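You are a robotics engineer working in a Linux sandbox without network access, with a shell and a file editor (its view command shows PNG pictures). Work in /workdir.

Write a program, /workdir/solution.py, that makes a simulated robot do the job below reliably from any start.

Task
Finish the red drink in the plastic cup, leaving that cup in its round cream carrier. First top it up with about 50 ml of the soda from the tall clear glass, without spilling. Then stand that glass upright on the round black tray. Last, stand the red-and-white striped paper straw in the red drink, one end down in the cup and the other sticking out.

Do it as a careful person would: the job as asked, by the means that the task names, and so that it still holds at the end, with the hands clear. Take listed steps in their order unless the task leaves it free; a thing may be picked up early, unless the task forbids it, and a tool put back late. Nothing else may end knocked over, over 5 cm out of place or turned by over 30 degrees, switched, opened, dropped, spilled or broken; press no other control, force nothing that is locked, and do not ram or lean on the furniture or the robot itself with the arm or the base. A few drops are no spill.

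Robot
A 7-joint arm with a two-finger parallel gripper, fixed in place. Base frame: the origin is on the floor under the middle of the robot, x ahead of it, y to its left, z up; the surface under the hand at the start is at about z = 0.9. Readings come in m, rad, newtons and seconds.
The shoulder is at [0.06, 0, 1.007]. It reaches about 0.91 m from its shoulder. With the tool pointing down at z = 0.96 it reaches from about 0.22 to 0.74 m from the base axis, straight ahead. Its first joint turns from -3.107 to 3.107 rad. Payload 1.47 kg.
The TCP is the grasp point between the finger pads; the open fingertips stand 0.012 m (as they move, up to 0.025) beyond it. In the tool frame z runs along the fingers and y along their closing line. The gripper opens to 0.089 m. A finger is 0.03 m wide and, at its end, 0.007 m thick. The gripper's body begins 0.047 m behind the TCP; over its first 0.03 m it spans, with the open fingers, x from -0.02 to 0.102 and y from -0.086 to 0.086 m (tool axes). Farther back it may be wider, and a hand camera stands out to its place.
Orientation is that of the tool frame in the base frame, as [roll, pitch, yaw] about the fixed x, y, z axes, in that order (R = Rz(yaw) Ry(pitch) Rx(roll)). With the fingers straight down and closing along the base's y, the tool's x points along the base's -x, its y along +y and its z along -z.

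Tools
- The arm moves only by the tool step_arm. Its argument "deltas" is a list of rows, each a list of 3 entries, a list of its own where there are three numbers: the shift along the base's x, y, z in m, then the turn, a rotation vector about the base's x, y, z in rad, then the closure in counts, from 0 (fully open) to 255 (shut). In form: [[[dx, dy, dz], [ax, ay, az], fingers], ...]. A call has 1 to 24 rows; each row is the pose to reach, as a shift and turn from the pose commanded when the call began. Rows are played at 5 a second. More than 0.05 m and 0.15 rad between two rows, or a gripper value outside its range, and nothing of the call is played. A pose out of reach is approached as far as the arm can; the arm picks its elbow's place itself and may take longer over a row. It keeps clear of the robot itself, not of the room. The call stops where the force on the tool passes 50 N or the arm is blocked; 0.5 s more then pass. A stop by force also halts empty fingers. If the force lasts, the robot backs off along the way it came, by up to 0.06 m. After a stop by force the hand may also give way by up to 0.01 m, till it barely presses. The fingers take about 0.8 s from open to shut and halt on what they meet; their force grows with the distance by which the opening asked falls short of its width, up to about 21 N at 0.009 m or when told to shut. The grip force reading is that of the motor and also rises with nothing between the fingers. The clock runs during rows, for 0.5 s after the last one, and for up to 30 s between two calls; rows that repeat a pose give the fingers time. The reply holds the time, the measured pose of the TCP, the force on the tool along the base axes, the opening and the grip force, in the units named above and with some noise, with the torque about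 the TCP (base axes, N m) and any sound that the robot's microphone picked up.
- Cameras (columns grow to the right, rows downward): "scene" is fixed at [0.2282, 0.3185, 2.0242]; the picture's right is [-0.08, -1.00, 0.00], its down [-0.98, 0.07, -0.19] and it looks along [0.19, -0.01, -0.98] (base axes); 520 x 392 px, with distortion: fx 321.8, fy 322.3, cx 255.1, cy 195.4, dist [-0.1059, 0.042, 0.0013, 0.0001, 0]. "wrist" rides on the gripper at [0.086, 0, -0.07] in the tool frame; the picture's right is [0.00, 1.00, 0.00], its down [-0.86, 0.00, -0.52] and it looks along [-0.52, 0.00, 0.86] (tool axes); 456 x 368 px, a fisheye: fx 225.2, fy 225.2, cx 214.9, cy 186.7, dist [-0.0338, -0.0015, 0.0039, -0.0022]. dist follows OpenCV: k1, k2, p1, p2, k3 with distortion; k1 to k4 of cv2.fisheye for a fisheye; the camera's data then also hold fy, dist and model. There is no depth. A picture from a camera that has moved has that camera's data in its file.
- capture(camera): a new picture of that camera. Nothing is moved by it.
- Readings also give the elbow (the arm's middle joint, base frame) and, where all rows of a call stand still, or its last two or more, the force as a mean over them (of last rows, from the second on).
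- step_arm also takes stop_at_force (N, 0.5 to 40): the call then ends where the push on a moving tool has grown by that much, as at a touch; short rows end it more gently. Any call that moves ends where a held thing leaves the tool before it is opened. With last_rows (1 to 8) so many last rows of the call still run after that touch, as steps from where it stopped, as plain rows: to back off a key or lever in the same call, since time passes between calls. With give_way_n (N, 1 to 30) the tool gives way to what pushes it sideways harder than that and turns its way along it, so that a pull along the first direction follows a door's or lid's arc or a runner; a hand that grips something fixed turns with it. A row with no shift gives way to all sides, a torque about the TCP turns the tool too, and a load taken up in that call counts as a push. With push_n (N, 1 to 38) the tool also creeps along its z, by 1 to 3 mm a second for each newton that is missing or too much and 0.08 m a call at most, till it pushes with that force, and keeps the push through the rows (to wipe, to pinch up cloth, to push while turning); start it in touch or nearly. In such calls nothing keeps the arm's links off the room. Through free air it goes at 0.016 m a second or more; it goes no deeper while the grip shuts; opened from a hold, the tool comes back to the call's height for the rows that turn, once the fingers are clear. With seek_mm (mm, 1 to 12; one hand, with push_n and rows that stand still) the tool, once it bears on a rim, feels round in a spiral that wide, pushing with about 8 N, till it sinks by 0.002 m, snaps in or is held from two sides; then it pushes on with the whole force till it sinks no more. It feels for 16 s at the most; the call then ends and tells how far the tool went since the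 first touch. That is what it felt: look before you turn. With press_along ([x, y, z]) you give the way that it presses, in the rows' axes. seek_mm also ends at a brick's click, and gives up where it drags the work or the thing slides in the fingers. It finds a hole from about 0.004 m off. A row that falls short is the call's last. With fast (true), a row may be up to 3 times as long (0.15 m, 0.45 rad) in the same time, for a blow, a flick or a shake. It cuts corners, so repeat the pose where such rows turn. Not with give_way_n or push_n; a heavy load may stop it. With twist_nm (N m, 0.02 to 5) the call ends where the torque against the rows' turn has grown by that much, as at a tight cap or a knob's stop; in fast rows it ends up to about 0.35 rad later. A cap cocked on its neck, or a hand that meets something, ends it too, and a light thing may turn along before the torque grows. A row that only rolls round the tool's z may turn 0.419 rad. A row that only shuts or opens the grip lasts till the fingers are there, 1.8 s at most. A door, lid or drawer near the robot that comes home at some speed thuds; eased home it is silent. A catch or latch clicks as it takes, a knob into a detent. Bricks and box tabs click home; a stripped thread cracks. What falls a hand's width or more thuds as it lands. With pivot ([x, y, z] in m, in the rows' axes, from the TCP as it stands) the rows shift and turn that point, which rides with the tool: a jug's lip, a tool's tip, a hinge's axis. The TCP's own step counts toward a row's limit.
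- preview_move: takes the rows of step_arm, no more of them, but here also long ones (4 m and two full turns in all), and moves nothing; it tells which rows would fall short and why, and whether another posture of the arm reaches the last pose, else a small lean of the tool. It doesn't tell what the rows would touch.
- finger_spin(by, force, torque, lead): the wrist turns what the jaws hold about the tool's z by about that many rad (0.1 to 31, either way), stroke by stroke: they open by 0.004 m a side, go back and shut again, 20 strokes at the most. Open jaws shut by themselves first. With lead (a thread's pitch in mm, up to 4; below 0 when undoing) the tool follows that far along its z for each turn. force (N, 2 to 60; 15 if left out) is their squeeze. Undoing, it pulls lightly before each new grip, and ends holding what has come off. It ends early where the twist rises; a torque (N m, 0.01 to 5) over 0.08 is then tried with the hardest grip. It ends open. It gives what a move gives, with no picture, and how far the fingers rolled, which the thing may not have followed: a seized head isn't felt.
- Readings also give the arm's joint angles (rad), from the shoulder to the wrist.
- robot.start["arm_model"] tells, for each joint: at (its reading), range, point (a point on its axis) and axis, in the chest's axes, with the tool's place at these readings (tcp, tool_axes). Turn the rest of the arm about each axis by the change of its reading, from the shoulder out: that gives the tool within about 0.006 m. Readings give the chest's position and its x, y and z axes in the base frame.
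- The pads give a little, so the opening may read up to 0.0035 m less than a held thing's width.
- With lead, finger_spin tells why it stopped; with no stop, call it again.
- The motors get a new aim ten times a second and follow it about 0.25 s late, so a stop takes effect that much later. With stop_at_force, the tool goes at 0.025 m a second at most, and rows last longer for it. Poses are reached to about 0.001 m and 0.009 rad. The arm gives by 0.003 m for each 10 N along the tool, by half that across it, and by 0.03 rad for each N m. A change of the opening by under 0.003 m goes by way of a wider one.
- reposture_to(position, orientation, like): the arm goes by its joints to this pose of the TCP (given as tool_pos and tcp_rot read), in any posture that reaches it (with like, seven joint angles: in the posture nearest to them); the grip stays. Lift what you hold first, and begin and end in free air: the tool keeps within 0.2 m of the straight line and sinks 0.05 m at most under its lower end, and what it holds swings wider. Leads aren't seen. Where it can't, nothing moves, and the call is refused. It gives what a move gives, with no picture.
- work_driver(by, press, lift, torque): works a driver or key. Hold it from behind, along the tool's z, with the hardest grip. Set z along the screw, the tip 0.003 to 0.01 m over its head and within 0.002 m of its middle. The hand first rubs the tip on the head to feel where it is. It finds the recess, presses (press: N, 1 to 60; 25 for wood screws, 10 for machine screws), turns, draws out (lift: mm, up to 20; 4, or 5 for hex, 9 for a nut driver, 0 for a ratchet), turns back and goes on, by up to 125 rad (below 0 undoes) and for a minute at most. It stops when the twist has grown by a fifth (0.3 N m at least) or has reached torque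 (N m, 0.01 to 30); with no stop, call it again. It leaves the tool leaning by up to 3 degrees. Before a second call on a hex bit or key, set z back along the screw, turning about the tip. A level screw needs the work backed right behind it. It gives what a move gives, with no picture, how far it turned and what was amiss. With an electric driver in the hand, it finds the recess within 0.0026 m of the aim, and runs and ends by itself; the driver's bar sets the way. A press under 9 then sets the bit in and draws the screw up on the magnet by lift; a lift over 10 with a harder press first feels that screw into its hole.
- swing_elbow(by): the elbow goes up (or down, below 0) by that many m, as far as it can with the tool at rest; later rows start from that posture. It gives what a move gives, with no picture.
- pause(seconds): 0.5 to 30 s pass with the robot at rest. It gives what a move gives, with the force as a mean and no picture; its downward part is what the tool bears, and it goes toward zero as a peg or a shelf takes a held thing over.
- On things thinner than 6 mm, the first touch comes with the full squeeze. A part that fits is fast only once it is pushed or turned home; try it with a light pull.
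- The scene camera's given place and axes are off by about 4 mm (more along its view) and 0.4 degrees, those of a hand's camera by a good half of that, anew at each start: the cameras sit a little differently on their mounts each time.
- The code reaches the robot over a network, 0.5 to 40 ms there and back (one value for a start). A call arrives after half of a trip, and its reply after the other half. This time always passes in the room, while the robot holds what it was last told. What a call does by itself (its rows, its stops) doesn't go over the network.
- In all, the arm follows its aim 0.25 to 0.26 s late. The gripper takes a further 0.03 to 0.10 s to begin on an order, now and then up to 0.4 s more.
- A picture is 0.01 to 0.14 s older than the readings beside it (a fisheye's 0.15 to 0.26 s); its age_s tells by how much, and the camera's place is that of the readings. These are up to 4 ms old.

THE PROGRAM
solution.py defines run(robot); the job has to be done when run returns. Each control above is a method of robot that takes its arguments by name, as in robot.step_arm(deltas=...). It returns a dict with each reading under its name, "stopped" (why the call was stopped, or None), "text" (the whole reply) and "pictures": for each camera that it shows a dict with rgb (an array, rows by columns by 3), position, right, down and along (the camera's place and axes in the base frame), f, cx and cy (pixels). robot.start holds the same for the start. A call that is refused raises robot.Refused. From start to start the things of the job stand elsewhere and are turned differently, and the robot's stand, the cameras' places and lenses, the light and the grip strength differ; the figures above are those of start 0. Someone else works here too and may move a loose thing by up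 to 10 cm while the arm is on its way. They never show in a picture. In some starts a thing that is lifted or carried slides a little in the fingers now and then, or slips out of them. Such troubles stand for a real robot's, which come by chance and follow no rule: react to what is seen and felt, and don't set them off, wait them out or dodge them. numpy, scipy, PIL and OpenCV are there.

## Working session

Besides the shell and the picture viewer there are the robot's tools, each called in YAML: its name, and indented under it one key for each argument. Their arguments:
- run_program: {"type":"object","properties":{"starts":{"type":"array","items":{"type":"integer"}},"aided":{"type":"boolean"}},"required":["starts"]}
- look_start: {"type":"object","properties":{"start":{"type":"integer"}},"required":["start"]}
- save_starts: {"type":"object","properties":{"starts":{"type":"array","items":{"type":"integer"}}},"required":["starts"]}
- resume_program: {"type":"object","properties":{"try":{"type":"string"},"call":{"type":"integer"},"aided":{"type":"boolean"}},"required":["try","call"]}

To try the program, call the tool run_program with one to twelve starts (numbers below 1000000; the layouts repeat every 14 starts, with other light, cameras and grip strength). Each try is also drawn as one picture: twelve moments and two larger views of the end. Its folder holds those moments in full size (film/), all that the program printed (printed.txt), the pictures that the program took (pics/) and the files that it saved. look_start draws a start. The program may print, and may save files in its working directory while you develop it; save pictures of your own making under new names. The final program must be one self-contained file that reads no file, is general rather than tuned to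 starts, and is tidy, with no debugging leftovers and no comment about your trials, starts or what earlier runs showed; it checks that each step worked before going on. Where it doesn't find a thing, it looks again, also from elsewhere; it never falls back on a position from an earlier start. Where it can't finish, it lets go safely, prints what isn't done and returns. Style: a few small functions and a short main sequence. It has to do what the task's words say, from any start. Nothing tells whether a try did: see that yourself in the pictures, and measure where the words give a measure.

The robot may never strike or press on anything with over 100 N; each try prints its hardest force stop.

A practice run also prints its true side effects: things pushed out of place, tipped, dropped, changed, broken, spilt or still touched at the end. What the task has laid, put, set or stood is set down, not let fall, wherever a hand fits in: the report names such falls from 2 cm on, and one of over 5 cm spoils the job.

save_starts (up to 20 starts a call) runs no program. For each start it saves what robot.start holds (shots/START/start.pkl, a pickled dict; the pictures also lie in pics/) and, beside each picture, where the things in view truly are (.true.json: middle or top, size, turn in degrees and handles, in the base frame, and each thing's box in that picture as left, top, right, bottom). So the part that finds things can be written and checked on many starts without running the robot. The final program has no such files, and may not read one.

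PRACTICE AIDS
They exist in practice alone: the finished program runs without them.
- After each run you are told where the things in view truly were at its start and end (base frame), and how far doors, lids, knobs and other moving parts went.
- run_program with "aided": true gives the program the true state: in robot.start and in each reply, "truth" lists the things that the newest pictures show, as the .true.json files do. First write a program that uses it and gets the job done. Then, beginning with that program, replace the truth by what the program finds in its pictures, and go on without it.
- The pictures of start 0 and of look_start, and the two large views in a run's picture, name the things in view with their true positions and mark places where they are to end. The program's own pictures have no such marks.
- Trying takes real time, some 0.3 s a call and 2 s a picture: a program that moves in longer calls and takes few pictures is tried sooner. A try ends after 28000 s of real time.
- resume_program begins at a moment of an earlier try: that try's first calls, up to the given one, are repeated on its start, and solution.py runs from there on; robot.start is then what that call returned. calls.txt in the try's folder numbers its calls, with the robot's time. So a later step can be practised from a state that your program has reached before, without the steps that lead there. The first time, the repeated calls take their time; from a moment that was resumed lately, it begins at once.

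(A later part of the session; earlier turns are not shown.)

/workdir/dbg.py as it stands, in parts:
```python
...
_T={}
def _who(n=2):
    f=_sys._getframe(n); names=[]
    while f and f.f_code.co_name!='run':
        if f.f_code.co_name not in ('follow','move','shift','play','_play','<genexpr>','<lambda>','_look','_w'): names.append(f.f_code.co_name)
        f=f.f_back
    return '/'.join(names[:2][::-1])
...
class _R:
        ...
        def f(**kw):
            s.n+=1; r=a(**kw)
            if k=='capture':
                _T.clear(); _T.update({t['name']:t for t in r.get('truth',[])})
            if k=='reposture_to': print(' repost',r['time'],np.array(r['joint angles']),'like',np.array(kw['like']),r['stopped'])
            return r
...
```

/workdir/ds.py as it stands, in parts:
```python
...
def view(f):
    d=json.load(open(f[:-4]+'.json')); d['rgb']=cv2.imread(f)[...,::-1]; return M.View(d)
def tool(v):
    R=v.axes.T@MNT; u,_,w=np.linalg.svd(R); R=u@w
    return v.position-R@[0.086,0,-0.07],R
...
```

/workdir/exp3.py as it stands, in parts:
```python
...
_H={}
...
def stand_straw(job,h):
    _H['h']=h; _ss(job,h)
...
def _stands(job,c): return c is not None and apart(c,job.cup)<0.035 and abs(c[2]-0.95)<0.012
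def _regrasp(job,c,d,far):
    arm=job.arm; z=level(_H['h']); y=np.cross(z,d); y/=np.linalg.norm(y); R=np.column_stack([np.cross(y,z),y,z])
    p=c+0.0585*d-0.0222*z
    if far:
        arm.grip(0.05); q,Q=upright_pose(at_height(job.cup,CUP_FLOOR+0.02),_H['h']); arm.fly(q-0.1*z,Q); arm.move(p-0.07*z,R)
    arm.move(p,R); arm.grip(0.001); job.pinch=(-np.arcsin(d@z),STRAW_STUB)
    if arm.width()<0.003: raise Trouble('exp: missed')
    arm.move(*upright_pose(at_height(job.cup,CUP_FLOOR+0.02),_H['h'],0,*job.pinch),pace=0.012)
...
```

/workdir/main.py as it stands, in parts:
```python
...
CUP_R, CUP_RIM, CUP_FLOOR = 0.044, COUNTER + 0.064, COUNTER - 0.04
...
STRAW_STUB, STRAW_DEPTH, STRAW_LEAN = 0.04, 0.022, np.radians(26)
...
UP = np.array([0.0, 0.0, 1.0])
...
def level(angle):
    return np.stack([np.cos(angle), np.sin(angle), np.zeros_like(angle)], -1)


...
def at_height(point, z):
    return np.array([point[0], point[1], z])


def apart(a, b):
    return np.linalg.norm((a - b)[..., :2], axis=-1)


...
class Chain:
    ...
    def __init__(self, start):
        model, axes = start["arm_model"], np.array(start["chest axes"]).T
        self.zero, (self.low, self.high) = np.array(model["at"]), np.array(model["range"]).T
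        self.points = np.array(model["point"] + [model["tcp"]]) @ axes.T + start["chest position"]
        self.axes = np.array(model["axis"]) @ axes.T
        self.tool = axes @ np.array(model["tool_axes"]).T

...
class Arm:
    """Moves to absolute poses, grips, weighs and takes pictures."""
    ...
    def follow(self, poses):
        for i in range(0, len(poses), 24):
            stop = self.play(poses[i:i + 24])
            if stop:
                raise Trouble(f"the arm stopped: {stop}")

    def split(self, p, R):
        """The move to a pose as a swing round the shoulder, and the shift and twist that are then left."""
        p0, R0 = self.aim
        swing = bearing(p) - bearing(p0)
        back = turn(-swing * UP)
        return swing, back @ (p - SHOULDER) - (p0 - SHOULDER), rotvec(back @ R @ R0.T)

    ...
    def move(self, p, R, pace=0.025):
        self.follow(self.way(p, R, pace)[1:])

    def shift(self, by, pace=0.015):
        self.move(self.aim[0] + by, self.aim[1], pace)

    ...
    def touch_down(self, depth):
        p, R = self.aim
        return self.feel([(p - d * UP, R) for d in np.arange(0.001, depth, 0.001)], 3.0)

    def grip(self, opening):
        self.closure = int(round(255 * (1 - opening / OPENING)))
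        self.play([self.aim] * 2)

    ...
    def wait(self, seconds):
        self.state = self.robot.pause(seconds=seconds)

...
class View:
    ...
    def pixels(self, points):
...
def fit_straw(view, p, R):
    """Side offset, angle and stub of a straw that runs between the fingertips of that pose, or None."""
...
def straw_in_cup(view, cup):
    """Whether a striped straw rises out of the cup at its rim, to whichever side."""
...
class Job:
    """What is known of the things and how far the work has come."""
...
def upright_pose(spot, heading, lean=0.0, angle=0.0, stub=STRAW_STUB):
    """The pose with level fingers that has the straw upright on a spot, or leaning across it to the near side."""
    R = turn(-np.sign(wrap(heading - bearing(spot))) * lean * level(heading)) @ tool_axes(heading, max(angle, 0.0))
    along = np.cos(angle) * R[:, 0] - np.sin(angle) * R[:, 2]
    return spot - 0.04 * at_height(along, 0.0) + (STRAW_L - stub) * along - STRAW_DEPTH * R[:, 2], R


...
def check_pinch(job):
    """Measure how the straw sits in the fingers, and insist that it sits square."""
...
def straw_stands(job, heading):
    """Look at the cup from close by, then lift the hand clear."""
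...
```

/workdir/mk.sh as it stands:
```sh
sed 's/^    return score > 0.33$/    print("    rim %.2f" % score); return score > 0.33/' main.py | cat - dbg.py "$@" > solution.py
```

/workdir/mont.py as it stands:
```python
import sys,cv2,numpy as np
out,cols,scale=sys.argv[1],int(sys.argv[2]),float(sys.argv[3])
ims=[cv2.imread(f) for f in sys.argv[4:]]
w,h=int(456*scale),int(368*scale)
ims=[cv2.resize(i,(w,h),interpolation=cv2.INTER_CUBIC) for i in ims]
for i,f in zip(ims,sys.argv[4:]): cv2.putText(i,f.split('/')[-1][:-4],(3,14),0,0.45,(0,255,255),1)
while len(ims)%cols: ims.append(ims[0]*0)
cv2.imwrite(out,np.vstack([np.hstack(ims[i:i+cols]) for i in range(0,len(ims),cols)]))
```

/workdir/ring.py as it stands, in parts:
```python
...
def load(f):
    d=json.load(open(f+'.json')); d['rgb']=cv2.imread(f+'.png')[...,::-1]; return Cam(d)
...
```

View /tmp/m.png

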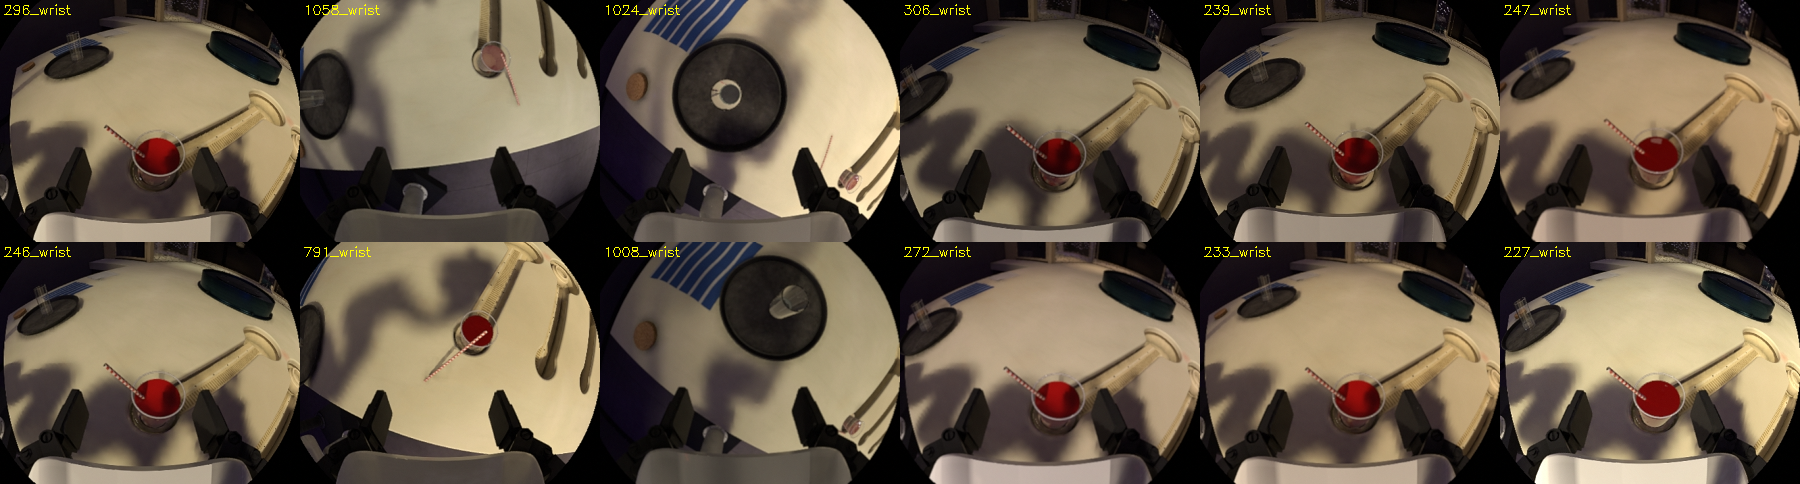

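```bash
cd /workdir && cat exp1.py exp2.py | head -70; ls shots | tr '\n' ' '; python -c "
import json;print(json.dumps(json.load(open('shots/4/pics/000_scene.true.json')))[:1500])"; for r in 101 107 108; do echo $r; grep -n '' runs/018_start$r/calls.txt | sed -n '1,3p'; done; sed -n 176,200p runs/018_start101/calls.txt | tr '\n' ';'; echo; sed -n 235,262p runs/018_start108/calls.txt | tr '\n' ';'; echo; sed -n 90,112p runs/018_start107/calls.txt | tr '\n' ';'
```

```text
def _exp(job):
    arm = job.arm
    survey(job); take_glass(job)
    pour = Pour(job)
    carry_glass(job, at_height(pour.pose(0)[0], COUNTER + GLASS_LIFT), pour.heading)
    arm.move(*pour.pose(0))
    job.full_weight = arm.weigh(240)
    pour.check()
    pour.tilt_to(np.radians(60), 0.05); pour.check()
    pour.tilt_to(np.radians(71), 0.02)
    for a in np.arange(71, 82.1, 0.5):
        p0 = arm.state
        pour.tilt_to(np.radians(a), 0.015)
        R = arm.pose()[1]
        ws = [pour.poured(t) for t in (10, 90)]
        print('tilt', a, 'meas %.2f' % np.degrees(np.arcsin(abs(R[2, 1]))), np.round(ws, 1), [k for k in arm.state if 'sound' in k], arm.state['text'][-60:] if a in (75, 76) else '')
    print(arm.state['text'])
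    pour.tilt_to(0.0, 0.05)
    print('upright', pour.poured(120))
def run(robot):
    import io,contextlib
    buf=io.StringIO()
    try:
        with contextlib.redirect_stdout(buf): _exp(Job(_R(robot)))
    finally:
        open('log.txt','w').write(buf.getvalue())
        print('\n'.join(l[:250] for l in buf.getvalue().split('\n') if l and l[0]!=' '))

np.set_printoptions(precision=4,suppress=True)
class A2(Arm):
    def __init__(s,robot):
        s.robot,s.state=robot,robot.start; s.aim,s.closure=s.pose(),252
def run(robot):
    arm=A2(robot); p0,R0=arm.aim; h=bearing(R0[:,2],np.zeros(3)); cup=np.array([0.709,0.133,0]); rng=np.random.default_rng(SEED)
    def straw():
        c=robot.capture(camera='wrist'); t=[x for x in c.get('truth',[]) if 'straw' in x['name']][0]
        f=t['foot_top_z']; lean=np.arccos(min(1,(f[1]-f[0]-0.0027)/0.197))
        return np.array(t['centre']),lean,f
    for i in range(N):
        d=rng.uniform(-1,1,3)*[0.004,0.004,0.003]
        arm.move(p0+turn(h*UP)@d,R0)
        c0,l0,f0=straw()
        arm.grip(0.03)
        c,l,f=straw()
        print(i,'d',(d*1000).round(0),'before',(turn(-h*UP)@(c0-cup)),round(np.degrees(l0)),f0[0],'after',turn(-h*UP)@(c-cup),round(np.degrees(l)),f[0])
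        if c[2]>0.955 or apart(c,cup)>0.04: break
        R=tool_axes(h,l); arm.move(c+R@[0.0585,0,-0.021],R); arm.grip(0.001)
SEED,N=1,24
0 1 10 11 12 13 14 15 16 17 18 19 2 20 21 22 23 24 25 26 27 28 29 3 30 31 32 33 34 35 36 37 38 39 4 40 41 42 43 44 45 46 47 48 49 5 50 51 52 53 6 7 8 9 {"time_s": 0.0, "things": [{"name": "tall glass", "centre": [0.45, -0.096, 0.975], "size": [0.064, 0.062, 0.15], "yaw": 94.0, "tilt": 0, "foot_top_z": [0.9, 1.05], "box": [254, 183, 277, 218]}, {"name": "red cup", "centre": [0.545, -0.408, 0.911], "size": [0.088, 0.085, 0.106], "yaw": -89.0, "tilt": 0, "foot_top_z": [0.858, 0.964], "box": [315, 278, 348, 311]}, {"name": "tray", "top": [0.502, 0.219, 0.904], "size": [0.243, 0.243], "yaw": -83.0}, {"name": "paper straw", "centre": [0.325, -0.093, 0.903], "size": [0.197, 0.006, 0.006], "yaw": -128.0, "tilt": 0, "foot_top_z": [0.9, 0.906], "box": [213, 190, 238, 250]}, {"name": "round tray", "centre": [0.502, 0.219, 0.912], "size": [0.35, 0.35, 0.024], "yaw": -83.0, "tilt": 0, "foot_top_z": [0.9, 0.925], "box": [196, 65, 303, 163]}]}
101
1:1 1.0 s pause
2:2 1.1 s capture
3:3 9.7 s reposture_to
107
1:1 1.1 s pause
2:2 1.1 s capture
3:3 10.3 s reposture_to
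108
1:1 1.0 s pause
2:2 1.0 s capture
3:3 8.5 s reposture_to
176 793.6 s pause;177 793.7 s capture;178 799.2 s step_arm;179 800.2 s pause;180 800.2 s capture;181 805.9 s step_arm;182 806.7 s step_arm;183 807.7 s pause;184 807.7 s capture;185 811.4 s step_arm;186 816.7 s step_arm;187 820.8 s step_arm;188 822.1 s step_arm;189 824.3 s step_arm;190 827.0 s step_arm;191 828.5 s step_arm;192 830.7 s step_arm;193 832.4 s step_arm;194 833.4 s pause;195 833.4 s capture;196 835.2 s step_arm;197 836.2 s step_arm;198 837.1 s step_arm;199 840.5 s step_arm;200 841.5 s pause;
235 803.7 s step_arm;236 805.1 s step_arm;237 806.4 s step_arm;238 807.4 s pause;239 807.4 s capture;240 812.9 s step_arm;241 813.9 s pause;242 813.9 s capture;243 819.5 s step_arm;244 820.2 s step_arm;245 821.2 s pause;246 821.2 s capture;247 824.8 s step_arm;248 830.1 s step_arm;249 834.2 s step_arm;250 835.5 s step_arm;251 837.6 s step_arm;252 840.4 s step_arm;253 841.7 s step_arm;254 843.1 s reposture_to;255 843.8 s step_arm;256 845.5 s step_arm;257 846.5 s pause;258 846.5 s capture;259 848.3 s step_arm;260 849.3 s step_arm;261 850.2 s step_arm;262 851.8 s reposture_to;
90 296.0 s pause;91 320.8 s step_arm;92 321.9 s step_arm;93 324.8 s step_arm;94 325.8 s pause;95 325.8 s capture;96 328.1 s step_arm;97 332.1 s step_arm;98 333.4 s step_arm;99 336.7 s step_arm;100 337.7 s pause;101 337.8 s capture;102 340.3 s step_arm;103 342.8 s step_arm;104 343.7 s step_arm;105 345.6 s reposture_to;106 346.3 s step_arm;107 347.3 s pause;108 347.3 s capture;109 351.0 s step_arm;110 352.0 s pause;111 352.0 s capture;112 354.4 s reposture_to;
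```

```bash
cd /workdir && python - <<'E'
import pickle,json
s=pickle.load(open('shots/4/start.pkl','rb'))
print(s.keys())
open('armmodel.py','w').write('\n_MODEL='+repr({k:s[k] for k in ('arm_model','chest axes','chest position')})+'\n')
E
cat > exp5.py <<'E'

# ======== experiment: resumed with the straw upright over the cup
class _RR(_R):
    @property
    def start(s): return {**_MODEL,**s._r.start}
def _st(job,tag):
    job.arm.robot.capture(camera='wrist'); t=_T.get('paper straw')
    if t is None: job.arm.robot.capture(camera='scene'); t=_T.get('paper straw')
    c=np.array(t['centre']); f=t['foot_top_z']; lean=np.arccos(np.clip((f[1]-f[0]-0.003)/0.197,0,1)); u=level(np.radians(t['yaw']))
    u=u if u@(c-job.cup)>0 else -u
    print('    %s t%.1f mid'%(tag,job.arm.state['time']),((c-job.cup)*1000).round(0),'lean %.0f'%np.degrees(lean),'foot',f[0],'F',job.arm.state['ft_force'])
    return c,np.sin(lean)*u+np.cos(lean)*UP
def _setup(robot):
    job=Job(_RR(robot._r)); arm=job.arm; arm.closure=252
    job.cup,job.tray=np.array(CUP),np.array(TRAY); job.glass=job.tray; job.pinch=(0,0.04); job.straw_taken=True
    x,y,_=arm.aim[1][:,2]; _H['h']=np.arctan2(y,x); check_pinch(job); print('pinch',job.pinch)
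    return job
def _run(robot):
    job=_setup(robot); arm=job.arm; h=_H['h']
    for i in range(N):
        end=at_height(job.cup,CUP_FLOOR+0.02); p,R=upright_pose(end,h,0.0,*job.pinch); arm.move(p,R,pace=0.012)
        arm.touch_down(0.035); end=end+arm.aim[0]-p+0.003*UP; print('    end',end)
        if i>0: _st(job,'down')
        arm.follow([upright_pose(end,h,lean,*job.pinch) for lean in np.linspace(0,STRAW_LEAN,18)])
        _st(job,'held'); arm.grip(0.04); _st(job,'open')
        arm.shift(-0.06*arm.aim[1][:,2]); _st(job,'back')
        for k in range(2): arm.wait(2); c,d=_st(job,'wait')
        print('cycle',i,_stands(job,c),c-job.cup)
        if not _stands(job,c): return
        _regrasp(job,c,d,False)
CUP,TRAY,N=[0.545,-0.408,0],[0.502,0.219,0],8
E
./mk.sh exp3.py armmodel.py exp5.py
```

```text
dict_keys(['stopped', 'text', 'time', 'tool_pos', 'tcp_rot', 'ft_force', 'moment', 'grip_width', 'gripper_force', 'joint angles', 'elbow', 'chest position', 'chest axes', 'pictures', 'arm_model'])
```

resume_program:
  try: "018_start102"
  call: 177
  aided: true

```text
start 102: the program ran to its end; ended at 887 s after 122 calls; force stops 0; side effects: straw is still touched; picture: runs/019_start102/film.png
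truly, at the start (base frame, m): tall glass middle [0.45, -0.096, 0.975], turned 94.0 degrees; red cup middle [0.545, -0.408, 0.911], turned -89.0 degrees; tray top [0.502, 0.219, 0.904], turned -83.0 degrees; paper straw middle [0.325, -0.093, 0.903], turned -128.0 degrees; round tray middle [0.502, 0.219, 0.912], turned -83.0 degrees
truly, at the end (base frame, m): tall glass middle [0.508, 0.212, 0.979], turned 128.0 degrees; red cup middle [0.545, -0.407, 0.911], turned -89.0 degrees; tray top [0.502, 0.219, 0.904], turned -83.0 degrees; paper straw middle [0.549, -0.405, 0.979], turned -140.0 degrees; lane one cup carrier middle [0.545, -0.406, 0.836], slid to 0.587 (shut 0.0, open 0.587)
truly, parts that move: lane one cup carrier slides from 0 (shut) to 587 (open) mm: 587 at the start, 587 to 587 on the way, 587 at the end; lane one key slides from 0 (shut) to 4 (open) mm: -0 at the start, -0 to -0 on the way, -0 at the end
pinch (np.float64(0.0), np.float64(0.04000000000000012))
cycle 0 True [-0.017  0.021  0.948]
cycle 1 True [-0.017  0.021  0.948]
cycle 2 True [-0.016  0.022  0.948]
cycle 3 True [-0.017  0.022  0.948]
cycle 4 True [-0.015  0.023  0.948]
cycle 5 True [-0.016  0.022  0.948]
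cycle 6 True [-0.015  0.023  0.948]
cycle 7 True [-0.014  0.024  0.947]
```

```bash
cd /workdir; grep -v 'look#\|stripes\|fit_straw' runs/019_start102/log.txt | cut -c1-170 | head -70; sed -n 176,192p runs/019_start102/calls.txt; cat runs/018_start102/printed.txt | head -5; ls runs/018_start102
```

```text
pinch (np.float64(0.0), np.float64(0.04000000000000012))
 !play 707.9 touch_down/feel stopped in row 24: the force on the tool changed by as much as was asked; the commanded pose now lies on the row's line, as far along as the 
    end [ 0.545 -0.408  0.863]
    held t712.1 mid [-17.  20. 953.] lean 26 foot 0.863 F [-0.9, 0.5, 0.2]
    open t713.5 mid [-17.  21. 948.] lean 31 foot 0.862 F [-0.5, 0.1, -0.7]
    back t715.6 mid [-17.  21. 948.] lean 31 foot 0.862 F [0.0, 0.2, 0.5]
    wait t718.1 mid [-17.  21. 948.] lean 31 foot 0.862 F [0.1, -0.4, -0.1]
    wait t720.6 mid [-17.  21. 948.] lean 31 foot 0.862 F [0.4, 0.3, -0.1]
cycle 0 True [-0.017  0.021  0.948]
 !play 731.1 touch_down/feel stopped in row 22: the force on the tool changed by as much as was asked; the commanded pose now lies on the row's line, as far along as the 
    end [ 0.545 -0.408  0.865]
    down t731.1 mid [  1.   0. 961.] lean 10 foot 0.862 F [0.3, 0.9, 0.2]
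    held t735.2 mid [-16.  20. 953.] lean 25 foot 0.863 F [0.5, -0.3, 0.5]
    open t736.5 mid [-17.  21. 948.] lean 30 foot 0.861 F [-0.3, -0.4, 0.2]
    back t738.7 mid [-17.  21. 948.] lean 30 foot 0.861 F [-0.3, -0.2, -0.3]
    wait t741.2 mid [-17.  21. 948.] lean 30 foot 0.861 F [0.4, 0.4, 0.1]
    wait t743.7 mid [-17.  21. 948.] lean 30 foot 0.861 F [0.1, -0.1, 0.1]
cycle 1 True [-0.017  0.021  0.948]
 !play 754.0 touch_down/feel stopped in row 21: the force on the tool changed by as much as was asked; the commanded pose now lies on the row's line, as far along as the 
    end [ 0.545 -0.408  0.866]
    down t754.0 mid [  1.   1. 961.] lean 10 foot 0.862 F [0.3, 0.7, 0.4]
    held t758.1 mid [-15.  21. 953.] lean 25 foot 0.862 F [0.1, -1.0, -0.2]
    open t759.5 mid [-16.  22. 948.] lean 30 foot 0.861 F [0.6, -0.5, 0.1]
    back t761.6 mid [-16.  22. 948.] lean 30 foot 0.861 F [-0.5, -0.2, -0.5]
    wait t764.1 mid [-16.  22. 948.] lean 30 foot 0.861 F [0.2, -0.3, -0.9]
    wait t766.6 mid [-16.  22. 948.] lean 30 foot 0.861 F [0.4, -0.4, -0.5]
cycle 2 True [-0.016  0.022  0.948]
 !play 769.5 _regrasp/grip None F [-0.3  0.3  2.1] p [0.4939, -0.3754, 0.9991] w 0.0057
 !play 776.9 touch_down/feel stopped in row 21: the force on the tool changed by as much as was asked; the commanded pose now lies on the row's line, as far along as the 
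    end [ 0.545 -0.408  0.866]
    down t776.9 mid [  1.   1. 961.] lean 10 foot 0.862 F [-0.3, 0.0, 0.6]
    held t781.0 mid [-15.  20. 954.] lean 26 foot 0.864 F [0.3, -0.7, -0.6]
    open t782.4 mid [-17.  22. 948.] lean 30 foot 0.861 F [-0.8, -0.8, 0.6]
    back t784.5 mid [-17.  22. 948.] lean 30 foot 0.861 F [0.7, 0.8, 1.0]
    wait t787.0 mid [-17.  22. 948.] lean 30 foot 0.861 F [0.5, -0.6, 0.1]
    wait t789.6 mid [-17.  22. 948.] lean 30 foot 0.861 F [0.8, -0.1, -0.5]
cycle 3 True [-0.017  0.022  0.948]
 !play 792.4 _regrasp/grip None F [-1.3  0.7  2.7] p [0.494, -0.3756, 0.9991] w 0.0055
 !play 799.8 touch_down/feel stopped in row 21: the force on the tool changed by as much as was asked; the commanded pose now lies on the row's line, as far along as the 
    end [ 0.545 -0.408  0.866]
    down t799.8 mid [  1.   2. 961.] lean 10 foot 0.862 F [-0.2, -0.3, 1.0]
    held t803.9 mid [-14.  22. 953.] lean 26 foot 0.863 F [0.0, 0.4, 0.9]
    open t805.2 mid [-15.  23. 948.] lean 30 foot 0.861 F [0.0, 0.3, 0.7]
    back t807.4 mid [-15.  23. 948.] lean 30 foot 0.861 F [-0.4, -0.1, 0.0]
    wait t809.9 mid [-15.  23. 948.] lean 30 foot 0.861 F [0.7, 0.5, -0.4]
    wait t812.4 mid [-15.  23. 948.] lean 30 foot 0.861 F [-0.3, 0.0, 0.5]
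cycle 4 True [-0.015  0.023  0.948]
 !play 822.8 touch_down/feel stopped in row 21: the force on the tool changed by as much as was asked; the commanded pose now lies on the row's line, as far along as the 
    end [ 0.545 -0.408  0.865]
    down t822.8 mid [  2.   1. 960.] lean 10 foot 0.862 F [0.3, -0.8, 0.7]
    held t826.9 mid [-14.  21. 954.] lean 25 foot 0.863 F [-0.1, -0.3, -0.7]
    open t828.7 mid [-16.  22. 948.] lean 30 foot 0.861 F [-0.8, -1.1, 0.3]
    back t830.8 mid [-16.  22. 948.] lean 30 foot 0.861 F [0.4, 0.2, 0.0]
    wait t833.3 mid [-16.  22. 948.] lean 30 foot 0.861 F [1.3, 0.5, 0.9]
    wait t835.9 mid [-16.  22. 948.] lean 30 foot 0.861 F [0.5, 0.8, 0.1]
cycle 5 True [-0.016  0.022  0.948]
 !play 846.2 touch_down/feel stopped in row 21: the force on the tool changed by as much as was asked; the commanded pose now lies on the row's line, as far along as the 
    end [ 0.546 -0.408  0.865]
    down t846.2 mid [  3.   2. 960.] lean 10 foot 0.862 F [-1.0, -1.1, 1.7]
    held t850.3 mid [-15.  22. 953.] lean 25 foot 0.862 F [0.1, 0.0, -0.2]
    open t851.7 mid [-15.  23. 948.] lean 30 foot 0.861 F [-0.1, -0.6, -0.6]
    back t853.8 mid [-15.  23. 948.] lean 30 foot 0.861 F [0.0, -1.0, -0.6]
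    wait t856.3 mid [-15.  23. 948.] lean 30 foot 0.861 F [0.5, 0.2, 0.6]
    wait t858.9 mid [-15.  23. 948.] lean 30 foot 0.861 F [0.7, 0.0, 0.1]
cycle 6 True [-0.015  0.023  0.948]
 !play 861.7 _regrasp/grip None F [-0.6  0.2  2.8] p [0.497, -0.3743, 0.9991] w 0.0059
 !play 869.1 touch_down/feel stopped in row 20: the force on the tool changed by as much as was asked; the commanded pose now lies on the row's line, as far along as the 
    end [ 0.545 -0.408  0.866]
    down t869.1 mid [  3.   3. 960.] lean 10 foot 0.862 F [0.2, 0.8, 1.0]
    held t873.2 mid [-13.  22. 954.] lean 26 foot 0.864 F [-0.3, -0.6, 1.1]
176 697.8 s pause
177 697.8 s capture
178 698.8 s pause
179 698.8 s capture
180 702.6 s step_arm
181 707.9 s step_arm
182 712.1 s step_arm
183 712.1 s capture
184 713.5 s step_arm
185 713.5 s capture
186 715.6 s step_arm
187 715.6 s capture
188 718.1 s pause
189 718.1 s capture
190 720.6 s pause
191 720.6 s capture
192 722.2 s step_arm
about 54 ml of soda poured
straw_to_cup: the straw does not stand in the cup
straw_to_cup: the straw does not sit square in the fingers
straw_to_cup: the cup is nowhere to be seen
straw_to_cup: the cup is nowhere to be seen
calls.txt
film
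film.png
pics
printed.txt
solution.py
```

```bash
cd /workdir && cat > t18.py <<'E'
import glob,sys,ds,numpy as np,main as M,re,t16
for run in sorted(glob.glob('runs/018_*')):
    c=np.r_[t16.cup(run),0]
    calls=[l.split() for l in open(run+'/calls.txt') if re.match(r'\d+ ',l)]
    caps=[(int(l[0]),float(l[1])) for l in calls if l[3]=='capture']
    fs=sorted((f for f in glob.glob(run+'/pics/*.png') if '/000_' not in f),key=lambda f:int(f.split('/')[-1].split('_')[0]))
    for k,(f,(n,t)) in enumerate(list(zip(fs,caps))[:110]):
        if 'scene' in f: continue
        v=ds.view(f); p,R=ds.tool(v)
        if abs(R[2,2])<0.25 and M.apart(p+0.022*R[:,2],c)<0.035 and p[2]>1.11:
            fit=M.fit_straw(v,p,R); T=[float(l[1]) for l in calls[n-1:n+12]]
            print(run[-3:],f.split('/')[-1][:3],'#',n,'tip',((p+0.022*R[:,2]-c)*1000).round(0),'fit',fit and np.round([fit[0]*1000,np.degrees(fit[1]),fit[2]*1000],1),np.diff(T).round(1),''.join(l[3][0] for l in calls[n:n+12]),fs[k+1].split('/')[-1][:3],M.straw_in_cup(ds.view(fs[k+1]),c))
E
python t18.py; python mont.py /tmp/m.png 6 0.66 $(ls runs/019_start102/pics/*_wrist.png | sort -t/ -k4 -n | awk 'NR<=6 || NR%6==0' | head -18)
```

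```text
100 284 # 249 tip [  -0.    2. 1132.] fit [ 0.   0.  38.5] [3.3 5.2 4.1 1.3 2.1 2.7 1.4 2.1 1.7 1.  0.  1.7] ssssssssspcs 296 True
101 218 # 184 tip [-1.000e+00  1.000e+00  1.142e+03] fit [-1.  0. 40.] [3.7 5.3 4.1 1.3 2.2 2.7 1.5 2.2 1.7 1.  0.  1.8] ssssssssspcs 230 False
101 330 # 292 tip [-1.000e+00  0.000e+00  1.142e+03] fit [ 0.  0. 40.] [3.7 4.8 4.1 1.3 2.2 2.7 1.5 1.4 0.8 1.7 1.  0. ] sssssssrsspc 343 False
102 210 # 177 tip [-1.00e+00 -2.00e+00  1.14e+03] fit [ 0.   0.  42.5] [3.6 5.2 4.1 1.3 2.1 2.7 1.5 2.2 1.7 1.  0.  1.7] ssssssssspcs 221 False
103 295 # 256 tip [-1.000e+00  1.000e+00  1.141e+03] fit [-1.   0.  39.5] [3.9 5.  4.1 1.3 2.1 2.8 1.3 2.1 1.8 1.  0.  1.7] ssssssssspcs 306 True
104 226 # 190 tip [  -3.    3. 1138.] fit [-2.  0. 42.] [3.7 5.2 4.2 1.3 2.1 2.8 1.3 1.4 0.7 1.8 1.  0. ] sssssssrsspc 239 True
105 234 # 201 tip [   4.    3. 1142.] fit [ 0.  0. 40.] [3.6 4.5 4.1 1.4 2.1 2.8 1.5 1.5 0.9 1.7 1.  0. ] sssssssrsspc 247 True
106 233 # 200 tip [  -2.    0. 1142.] fit [-1.   1.5 39. ] [3.6 4.9 4.2 1.3 2.2 2.7 1.5 1.5 0.7 1.7 1.1 0. ] sssssssrsspc 246 True
107 390 # 345 tip [-2.000e+00  1.000e+00  1.141e+03] fit [-2.  0. 40.] [3.5 5.4 1.  4.2 1.3 2.1 2.7 1.5 1.5 0.7 1.7 1. ] ssssssssrssp 403 False
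107 496 # 449 tip [-1.00e+00 -1.00e+00  1.14e+03] fit [-1.   1.5 41. ] [3.7 5.3 1.2 4.1 1.3 2.1 2.8 1.5 1.4 0.7 1.7 1. ] ssssssssrssp 509 False
108 281 # 246 tip [ 2.000e+00 -1.000e+00  1.139e+03] fit [ 1.  0. 42.] [3.6 5.3 4.1 1.3 2.1 2.8 1.3 1.4 0.7 1.7 1.  0. ] sssssssrsspc 293 False
109 259 # 220 tip [1.000e+00 2.000e+00 1.142e+03] fit [-1.   0.  39.5] [3.7 5.1 4.1 1.3 2.1 2.7 1.6 1.4 0.7 1.7 1.  0. ] sssssssrsspc 272 True
110 220 # 188 tip [ 2.000e+00 -1.000e+00  1.142e+03] fit [ 2.   0.  40.5] [3.6 5.  4.1 1.3 2.1 2.7 1.5 1.4 0.8 1.7 1.  0. ] sssssssrsspc 233 True
111 213 # 180 tip [-2.00e+00 -1.00e+00  1.14e+03] fit [ 0.   0.  41.5] [3.6 5.4 1.4 4.1 1.4 2.1 2.7 1.6 1.4 0.7 1.8 1. ] ssssssssrssp 227 True
```

View /tmp/m.png

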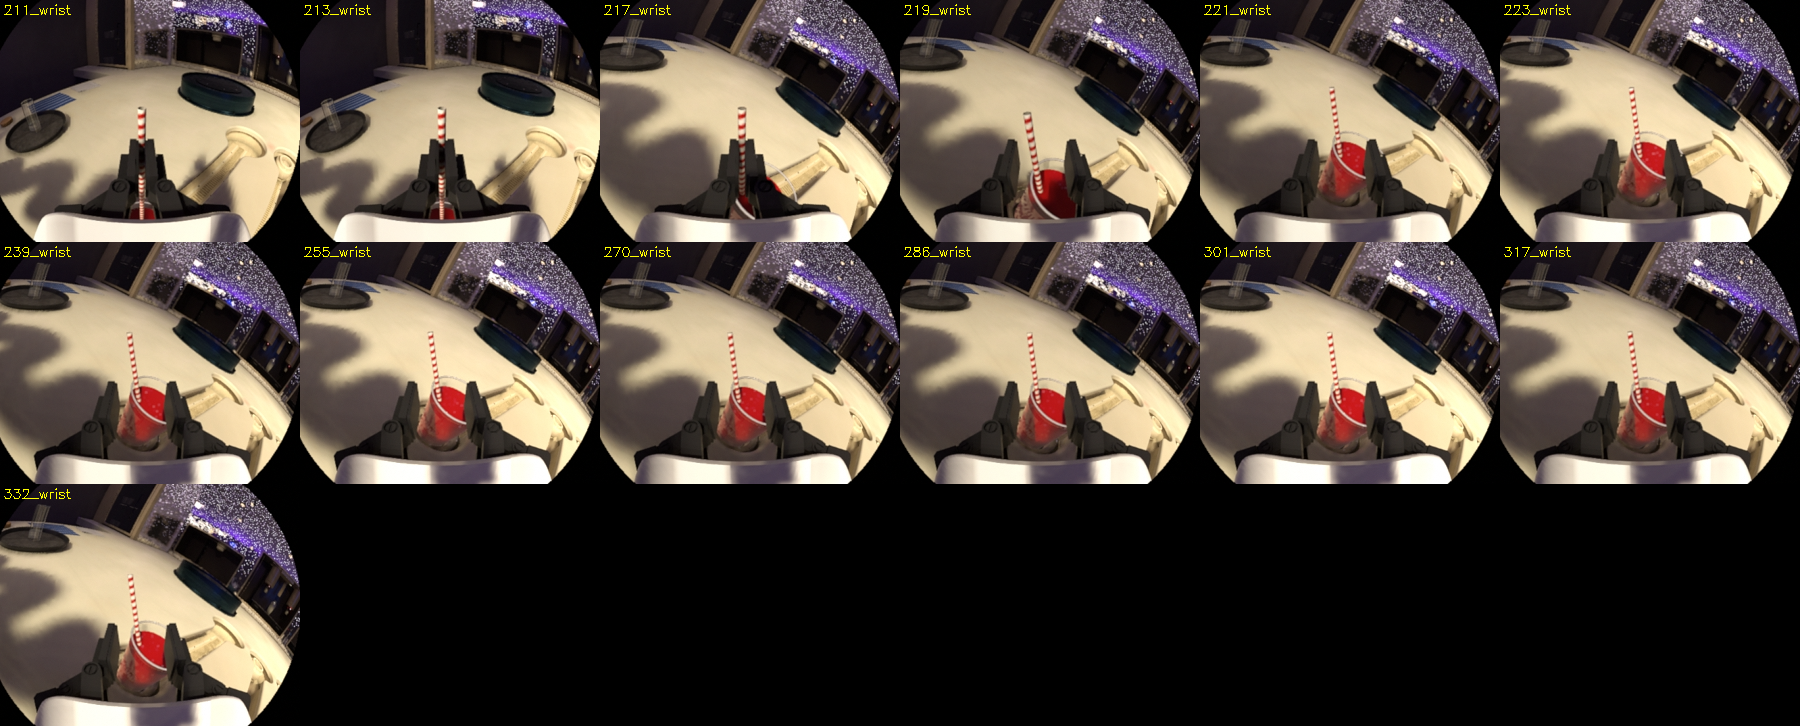

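```bash
cd /workdir && cat > exp6.py <<'E'

_LOG=[None]
_p2=Arm.play
def _play2(self,poses,**o):
    r=_p2(self,poses,**o)
    if _LOG[0]: _st(_LOG[0],_who())
    return r
Arm.play=_play2
def _run(robot):
    job=Job(_RR(robot._r)); arm=job.arm; arm.closure=252
    job.cup,job.tray=np.array(CUP),np.array(TRAY); job.glass=job.tray; job.pinch=(0,0.0425); job.straw_taken=True
    x,y,_=arm.aim[1][:,2]; h=_H['h']=np.arctan2(y,x)
    for i in range(N):
        _LOG[0]=job; stand_straw(job,h); straw_stands(job,h); _LOG[0]=None
        c,d=_st(job,'end'); print('cycle',i,_stands(job,c),c-job.cup)
        if not _stands(job,c) or i==N-1: return
        _regrasp(job,c,d,True); arm.move(*upright_pose(at_height(job.cup,CUP_RIM+0.02),h,0,*job.pinch),pace=0.015); arm.wait(3); check_pinch(job)
N=6
E
./mk.sh exp3.py armmodel.py exp5.py exp6.py
```

```text
(no output)
```

resume_program:
  try: "018_start102"
  call: 177
  aided: true

```text
start 102: the program ran to its end; ended at 967 s after 193 calls; force stops 0; side effects: none; picture: runs/020_start102/film.png
truly, at the start (base frame, m): tall glass middle [0.45, -0.096, 0.975], turned 94.0 degrees; red cup middle [0.545, -0.408, 0.911], turned -89.0 degrees; tray top [0.502, 0.219, 0.904], turned -83.0 degrees; paper straw middle [0.325, -0.093, 0.903], turned -128.0 degrees; round tray middle [0.502, 0.219, 0.912], turned -83.0 degrees
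truly, at the end (base frame, m): tall glass middle [0.508, 0.212, 0.979], turned 128.0 degrees; red cup middle [0.545, -0.408, 0.911], turned -89.0 degrees; tray top [0.502, 0.219, 0.904], turned -83.0 degrees; paper straw middle [0.529, -0.387, 0.948], turned -55.0 degrees; lane one cup carrier middle [0.545, -0.406, 0.836], slid to 0.587 (shut 0.0, open 0.587)
truly, parts that move: lane one cup carrier slides from 0 (shut) to 587 (open) mm: 587 at the start, 587 to 587 on the way, 587 at the end
cycle 0 True [-0.016  0.021  0.948]
cycle 1 True [-0.017  0.02   0.948]
cycle 2 True [-0.018  0.02   0.948]
cycle 3 True [-0.016  0.022  0.948]
cycle 4 True [-0.016  0.021  0.948]
cycle 5 True [-0.016  0.021  0.948]
```

```bash
cd /workdir; grep -v 'look#\|stripes\|fit_straw' runs/020_start102/log.txt | cut -c1-170 | tail -70
```

```text
    straw_stands/rise t724.7 mid [-16.  21. 948.] lean 31 foot 0.862 F [-0.3, -0.7, 0.5]
    end t724.7 mid [-16.  21. 948.] lean 31 foot 0.862 F [-0.3, -0.7, 0.5]
cycle 0 True [-0.016  0.021  0.948]
    stand_straw/stand_straw t749.4 mid [  1.   0. 980.] lean 10 foot 0.882 F [-0.4, -0.4, 0.0]
 !play 754.5 feel/_play2 stopped in row 23: the force on the tool changed by as much as was asked; the commanded pose now lies on the row's line, as far along as the tool
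    touch_down/feel t754.5 mid [  0.   0. 961.] lean 10 foot 0.862 F [-0.4, 1.4, 0.8]
    stand_straw/stand_straw t758.6 mid [-17.  20. 954.] lean 26 foot 0.864 F [-1.1, 0.0, 0.2]
    stand_straw/grip t760.4 mid [-17.  20. 948.] lean 30 foot 0.861 F [-0.5, 0.3, -0.4]
    stand_straw/stand_straw t762.5 mid [-17.  20. 948.] lean 30 foot 0.861 F [0.4, 0.1, -1.0]
    straw_stands/rise t765.3 mid [-17.  20. 948.] lean 30 foot 0.861 F [0.4, -0.5, -0.9]
    straw_stands/grip t766.6 mid [-17.  20. 948.] lean 30 foot 0.861 F [-0.4, -0.3, -0.8]
    straw_stands/fly t768.7 mid [-17.  20. 948.] lean 30 foot 0.861 F [-0.3, -0.5, -0.5]
    straw_stands/fly t770.5 mid [-17.  20. 948.] lean 30 foot 0.861 F [-0.2, 0.0, 0.2]
    straw_stands/rise t773.2 mid [-17.  20. 948.] lean 30 foot 0.861 F [-0.8, 0.8, -0.2]
    end t773.2 mid [-17.  20. 948.] lean 30 foot 0.861 F [-0.8, 0.8, -0.2]
cycle 1 True [-0.017  0.02   0.948]
    stand_straw/stand_straw t797.9 mid [  0.  -1. 981.] lean 10 foot 0.882 F [0.1, 0.5, -0.5]
 !play 803.1 feel/_play2 stopped in row 24: the force on the tool changed by as much as was asked; the commanded pose now lies on the row's line, as far along as the tool
    touch_down/feel t803.1 mid [ -1.   0. 961.] lean 10 foot 0.862 F [0.0, -0.5, 1.0]
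    stand_straw/stand_straw t807.4 mid [-18.  20. 953.] lean 25 foot 0.862 F [-0.8, -0.2, -0.6]
    stand_straw/grip t808.8 mid [-18.  20. 948.] lean 30 foot 0.861 F [0.0, 0.4, 0.4]
    stand_straw/stand_straw t810.9 mid [-18.  20. 948.] lean 30 foot 0.861 F [0.2, 0.0, 0.1]
    straw_stands/rise t813.6 mid [-18.  20. 948.] lean 30 foot 0.861 F [-0.1, -0.5, 0.1]
    straw_stands/grip t815.1 mid [-18.  20. 948.] lean 30 foot 0.861 F [0.8, 0.4, 0.9]
    straw_stands/fly t817.3 mid [-18.  20. 948.] lean 30 foot 0.861 F [0.1, 0.5, 0.1]
    straw_stands/fly t819.0 mid [-18.  20. 948.] lean 30 foot 0.861 F [-0.8, -0.9, -0.1]
    straw_stands/rise t821.8 mid [-18.  20. 948.] lean 30 foot 0.861 F [0.0, 0.6, 0.1]
    end t821.8 mid [-18.  20. 948.] lean 30 foot 0.861 F [0.0, 0.6, 0.1]
cycle 2 True [-0.018  0.02   0.948]
 !play 832.3 grip/_play2 None F [-0.6  0.2  2.2] p [0.4926, -0.3789, 0.9981] w 0.0055
    stand_straw/stand_straw t846.0 mid [  1.   0. 981.] lean 10 foot 0.882 F [-0.2, 0.1, -0.3]
 !play 851.4 feel/_play2 stopped in row 24: the force on the tool changed by as much as was asked; the commanded pose now lies on the row's line, as far along as the tool
    touch_down/feel t851.4 mid [  2.   1. 961.] lean 10 foot 0.862 F [1.3, 0.2, 1.0]
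    stand_straw/stand_straw t855.5 mid [-15.  21. 952.] lean 25 foot 0.862 F [-0.1, 0.0, -0.7]
    stand_straw/grip t856.9 mid [-16.  22. 948.] lean 30 foot 0.861 F [0.1, 0.0, 0.0]
    stand_straw/stand_straw t859.0 mid [-16.  22. 948.] lean 30 foot 0.861 F [0.3, -0.5, 0.9]
    straw_stands/rise t861.7 mid [-16.  22. 948.] lean 30 foot 0.861 F [0.1, -0.2, -0.4]
    straw_stands/grip t863.3 mid [-16.  22. 948.] lean 30 foot 0.861 F [-0.2, -1.2, -0.2]
    straw_stands/fly t865.4 mid [-16.  22. 948.] lean 30 foot 0.861 F [-0.8, -0.2, 0.8]
    straw_stands/fly t867.1 mid [-16.  22. 948.] lean 30 foot 0.861 F [0.1, 0.9, 0.2]
    straw_stands/rise t869.9 mid [-16.  22. 948.] lean 30 foot 0.861 F [0.5, 0.5, -0.5]
    end t869.9 mid [-16.  22. 948.] lean 30 foot 0.861 F [0.5, 0.5, -0.5]
cycle 3 True [-0.016  0.022  0.948]
 !play 880.6 grip/_play2 None F [0.  0.5 2.9] p [0.4948, -0.3757, 0.9993] w 0.0055
    stand_straw/stand_straw t894.6 mid [  0.   0. 981.] lean 10 foot 0.883 F [0.9, -1.2, -0.5]
 !play 900.0 feel/_play2 stopped in row 24: the force on the tool changed by as much as was asked; the commanded pose now lies on the row's line, as far along as the tool
    touch_down/feel t900.0 mid [  1.   0. 961.] lean 10 foot 0.862 F [0.2, -0.2, 0.7]
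    stand_straw/stand_straw t904.1 mid [-16.  22. 953.] lean 25 foot 0.863 F [0.7, 0.3, 0.0]
    stand_straw/grip t905.5 mid [-16.  21. 948.] lean 30 foot 0.861 F [0.6, -0.1, -0.7]
    stand_straw/stand_straw t907.6 mid [-16.  21. 948.] lean 30 foot 0.861 F [0.3, 0.2, -0.1]
    straw_stands/rise t910.3 mid [-16.  21. 948.] lean 30 foot 0.861 F [-1.1, 0.5, -1.0]
    straw_stands/grip t911.7 mid [-16.  21. 948.] lean 30 foot 0.861 F [-0.2, -0.7, 0.4]
    straw_stands/fly t913.8 mid [-16.  21. 948.] lean 30 foot 0.861 F [-1.3, 0.2, 0.0]
    straw_stands/fly t915.6 mid [-16.  21. 948.] lean 30 foot 0.861 F [0.0, 0.5, -0.3]
    straw_stands/rise t918.3 mid [-16.  21. 948.] lean 30 foot 0.861 F [0.0, 0.5, 0.1]
    end t918.3 mid [-16.  21. 948.] lean 30 foot 0.861 F [0.0, 0.5, 0.1]
cycle 4 True [-0.016  0.021  0.948]
    stand_straw/stand_straw t943.0 mid [  0.   1. 981.] lean 10 foot 0.882 F [0.0, 0.9, 0.8]
 !play 948.1 feel/_play2 stopped in row 23: the force on the tool changed by as much as was asked; the commanded pose now lies on the row's line, as far along as the tool
    touch_down/feel t948.1 mid [  0.   1. 961.] lean 10 foot 0.862 F [0.5, 0.9, 1.5]
    stand_straw/stand_straw t952.3 mid [-17.  20. 954.] lean 26 foot 0.864 F [-0.2, 0.4, 0.4]
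    stand_straw/grip t953.6 mid [-16.  21. 948.] lean 30 foot 0.861 F [0.8, -0.1, -0.5]
    stand_straw/stand_straw t955.7 mid [-16.  21. 948.] lean 30 foot 0.861 F [-0.5, -0.5, -0.3]
    straw_stands/rise t958.5 mid [-16.  21. 948.] lean 30 foot 0.861 F [0.4, -0.5, 0.3]
    straw_stands/grip t960.0 mid [-16.  21. 948.] lean 30 foot 0.861 F [0.2, -0.4, 0.8]
    straw_stands/fly t962.1 mid [-16.  21. 948.] lean 30 foot 0.861 F [0.8, -0.2, -1.0]
    straw_stands/fly t963.9 mid [-16.  21. 948.] lean 30 foot 0.861 F [-0.1, 0.1, -0.4]
    straw_stands/rise t966.6 mid [-16.  21. 948.] lean 30 foot 0.861 F [-0.3, 0.5, 0.3]
    end t966.6 mid [-16.  21. 948.] lean 30 foot 0.861 F [-0.3, 0.5, 0.3]
cycle 5 True [-0.016  0.021  0.948]
```

```bash
cd /workdir && cat > crop.py <<'E'
import sys,cv2,numpy as np,ds,t16,main as M
ims=[]
for a in sys.argv[3:]:
    s,n=a.split(':'); run='runs/018_start'+s; f=f'{run}/pics/{n}_wrist.png'; v=ds.view(f); c=np.r_[t16.cup(run),0.95]
    u,w=v.pixels(c); im=cv2.imread(f); H=int(sys.argv[2])
    im=cv2.warpAffine(im,np.float32([[200/H,0,200-u*200/H],[0,200/H,200-w*200/H]]),(400,400),flags=cv2.INTER_CUBIC)
    im=np.clip(im*1.3,0,255).astype(np.uint8); cv2.putText(im,a,(3,14),0,0.5,(0,255,255),1); ims.append(im)
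c=int(sys.argv[1])
while len(ims)%c: ims.append(ims[0]*0)
cv2.imwrite('/tmp/m.png',np.vstack([np.hstack(ims[i:i+c]) for i in range(0,len(ims),c)]))
E
python crop.py 4 90 108:248 108:293 108:300 102:221 101:230 101:292 101:343 101:350 107:403 107:509 100:296 111:227
```

```text
(no output)
```

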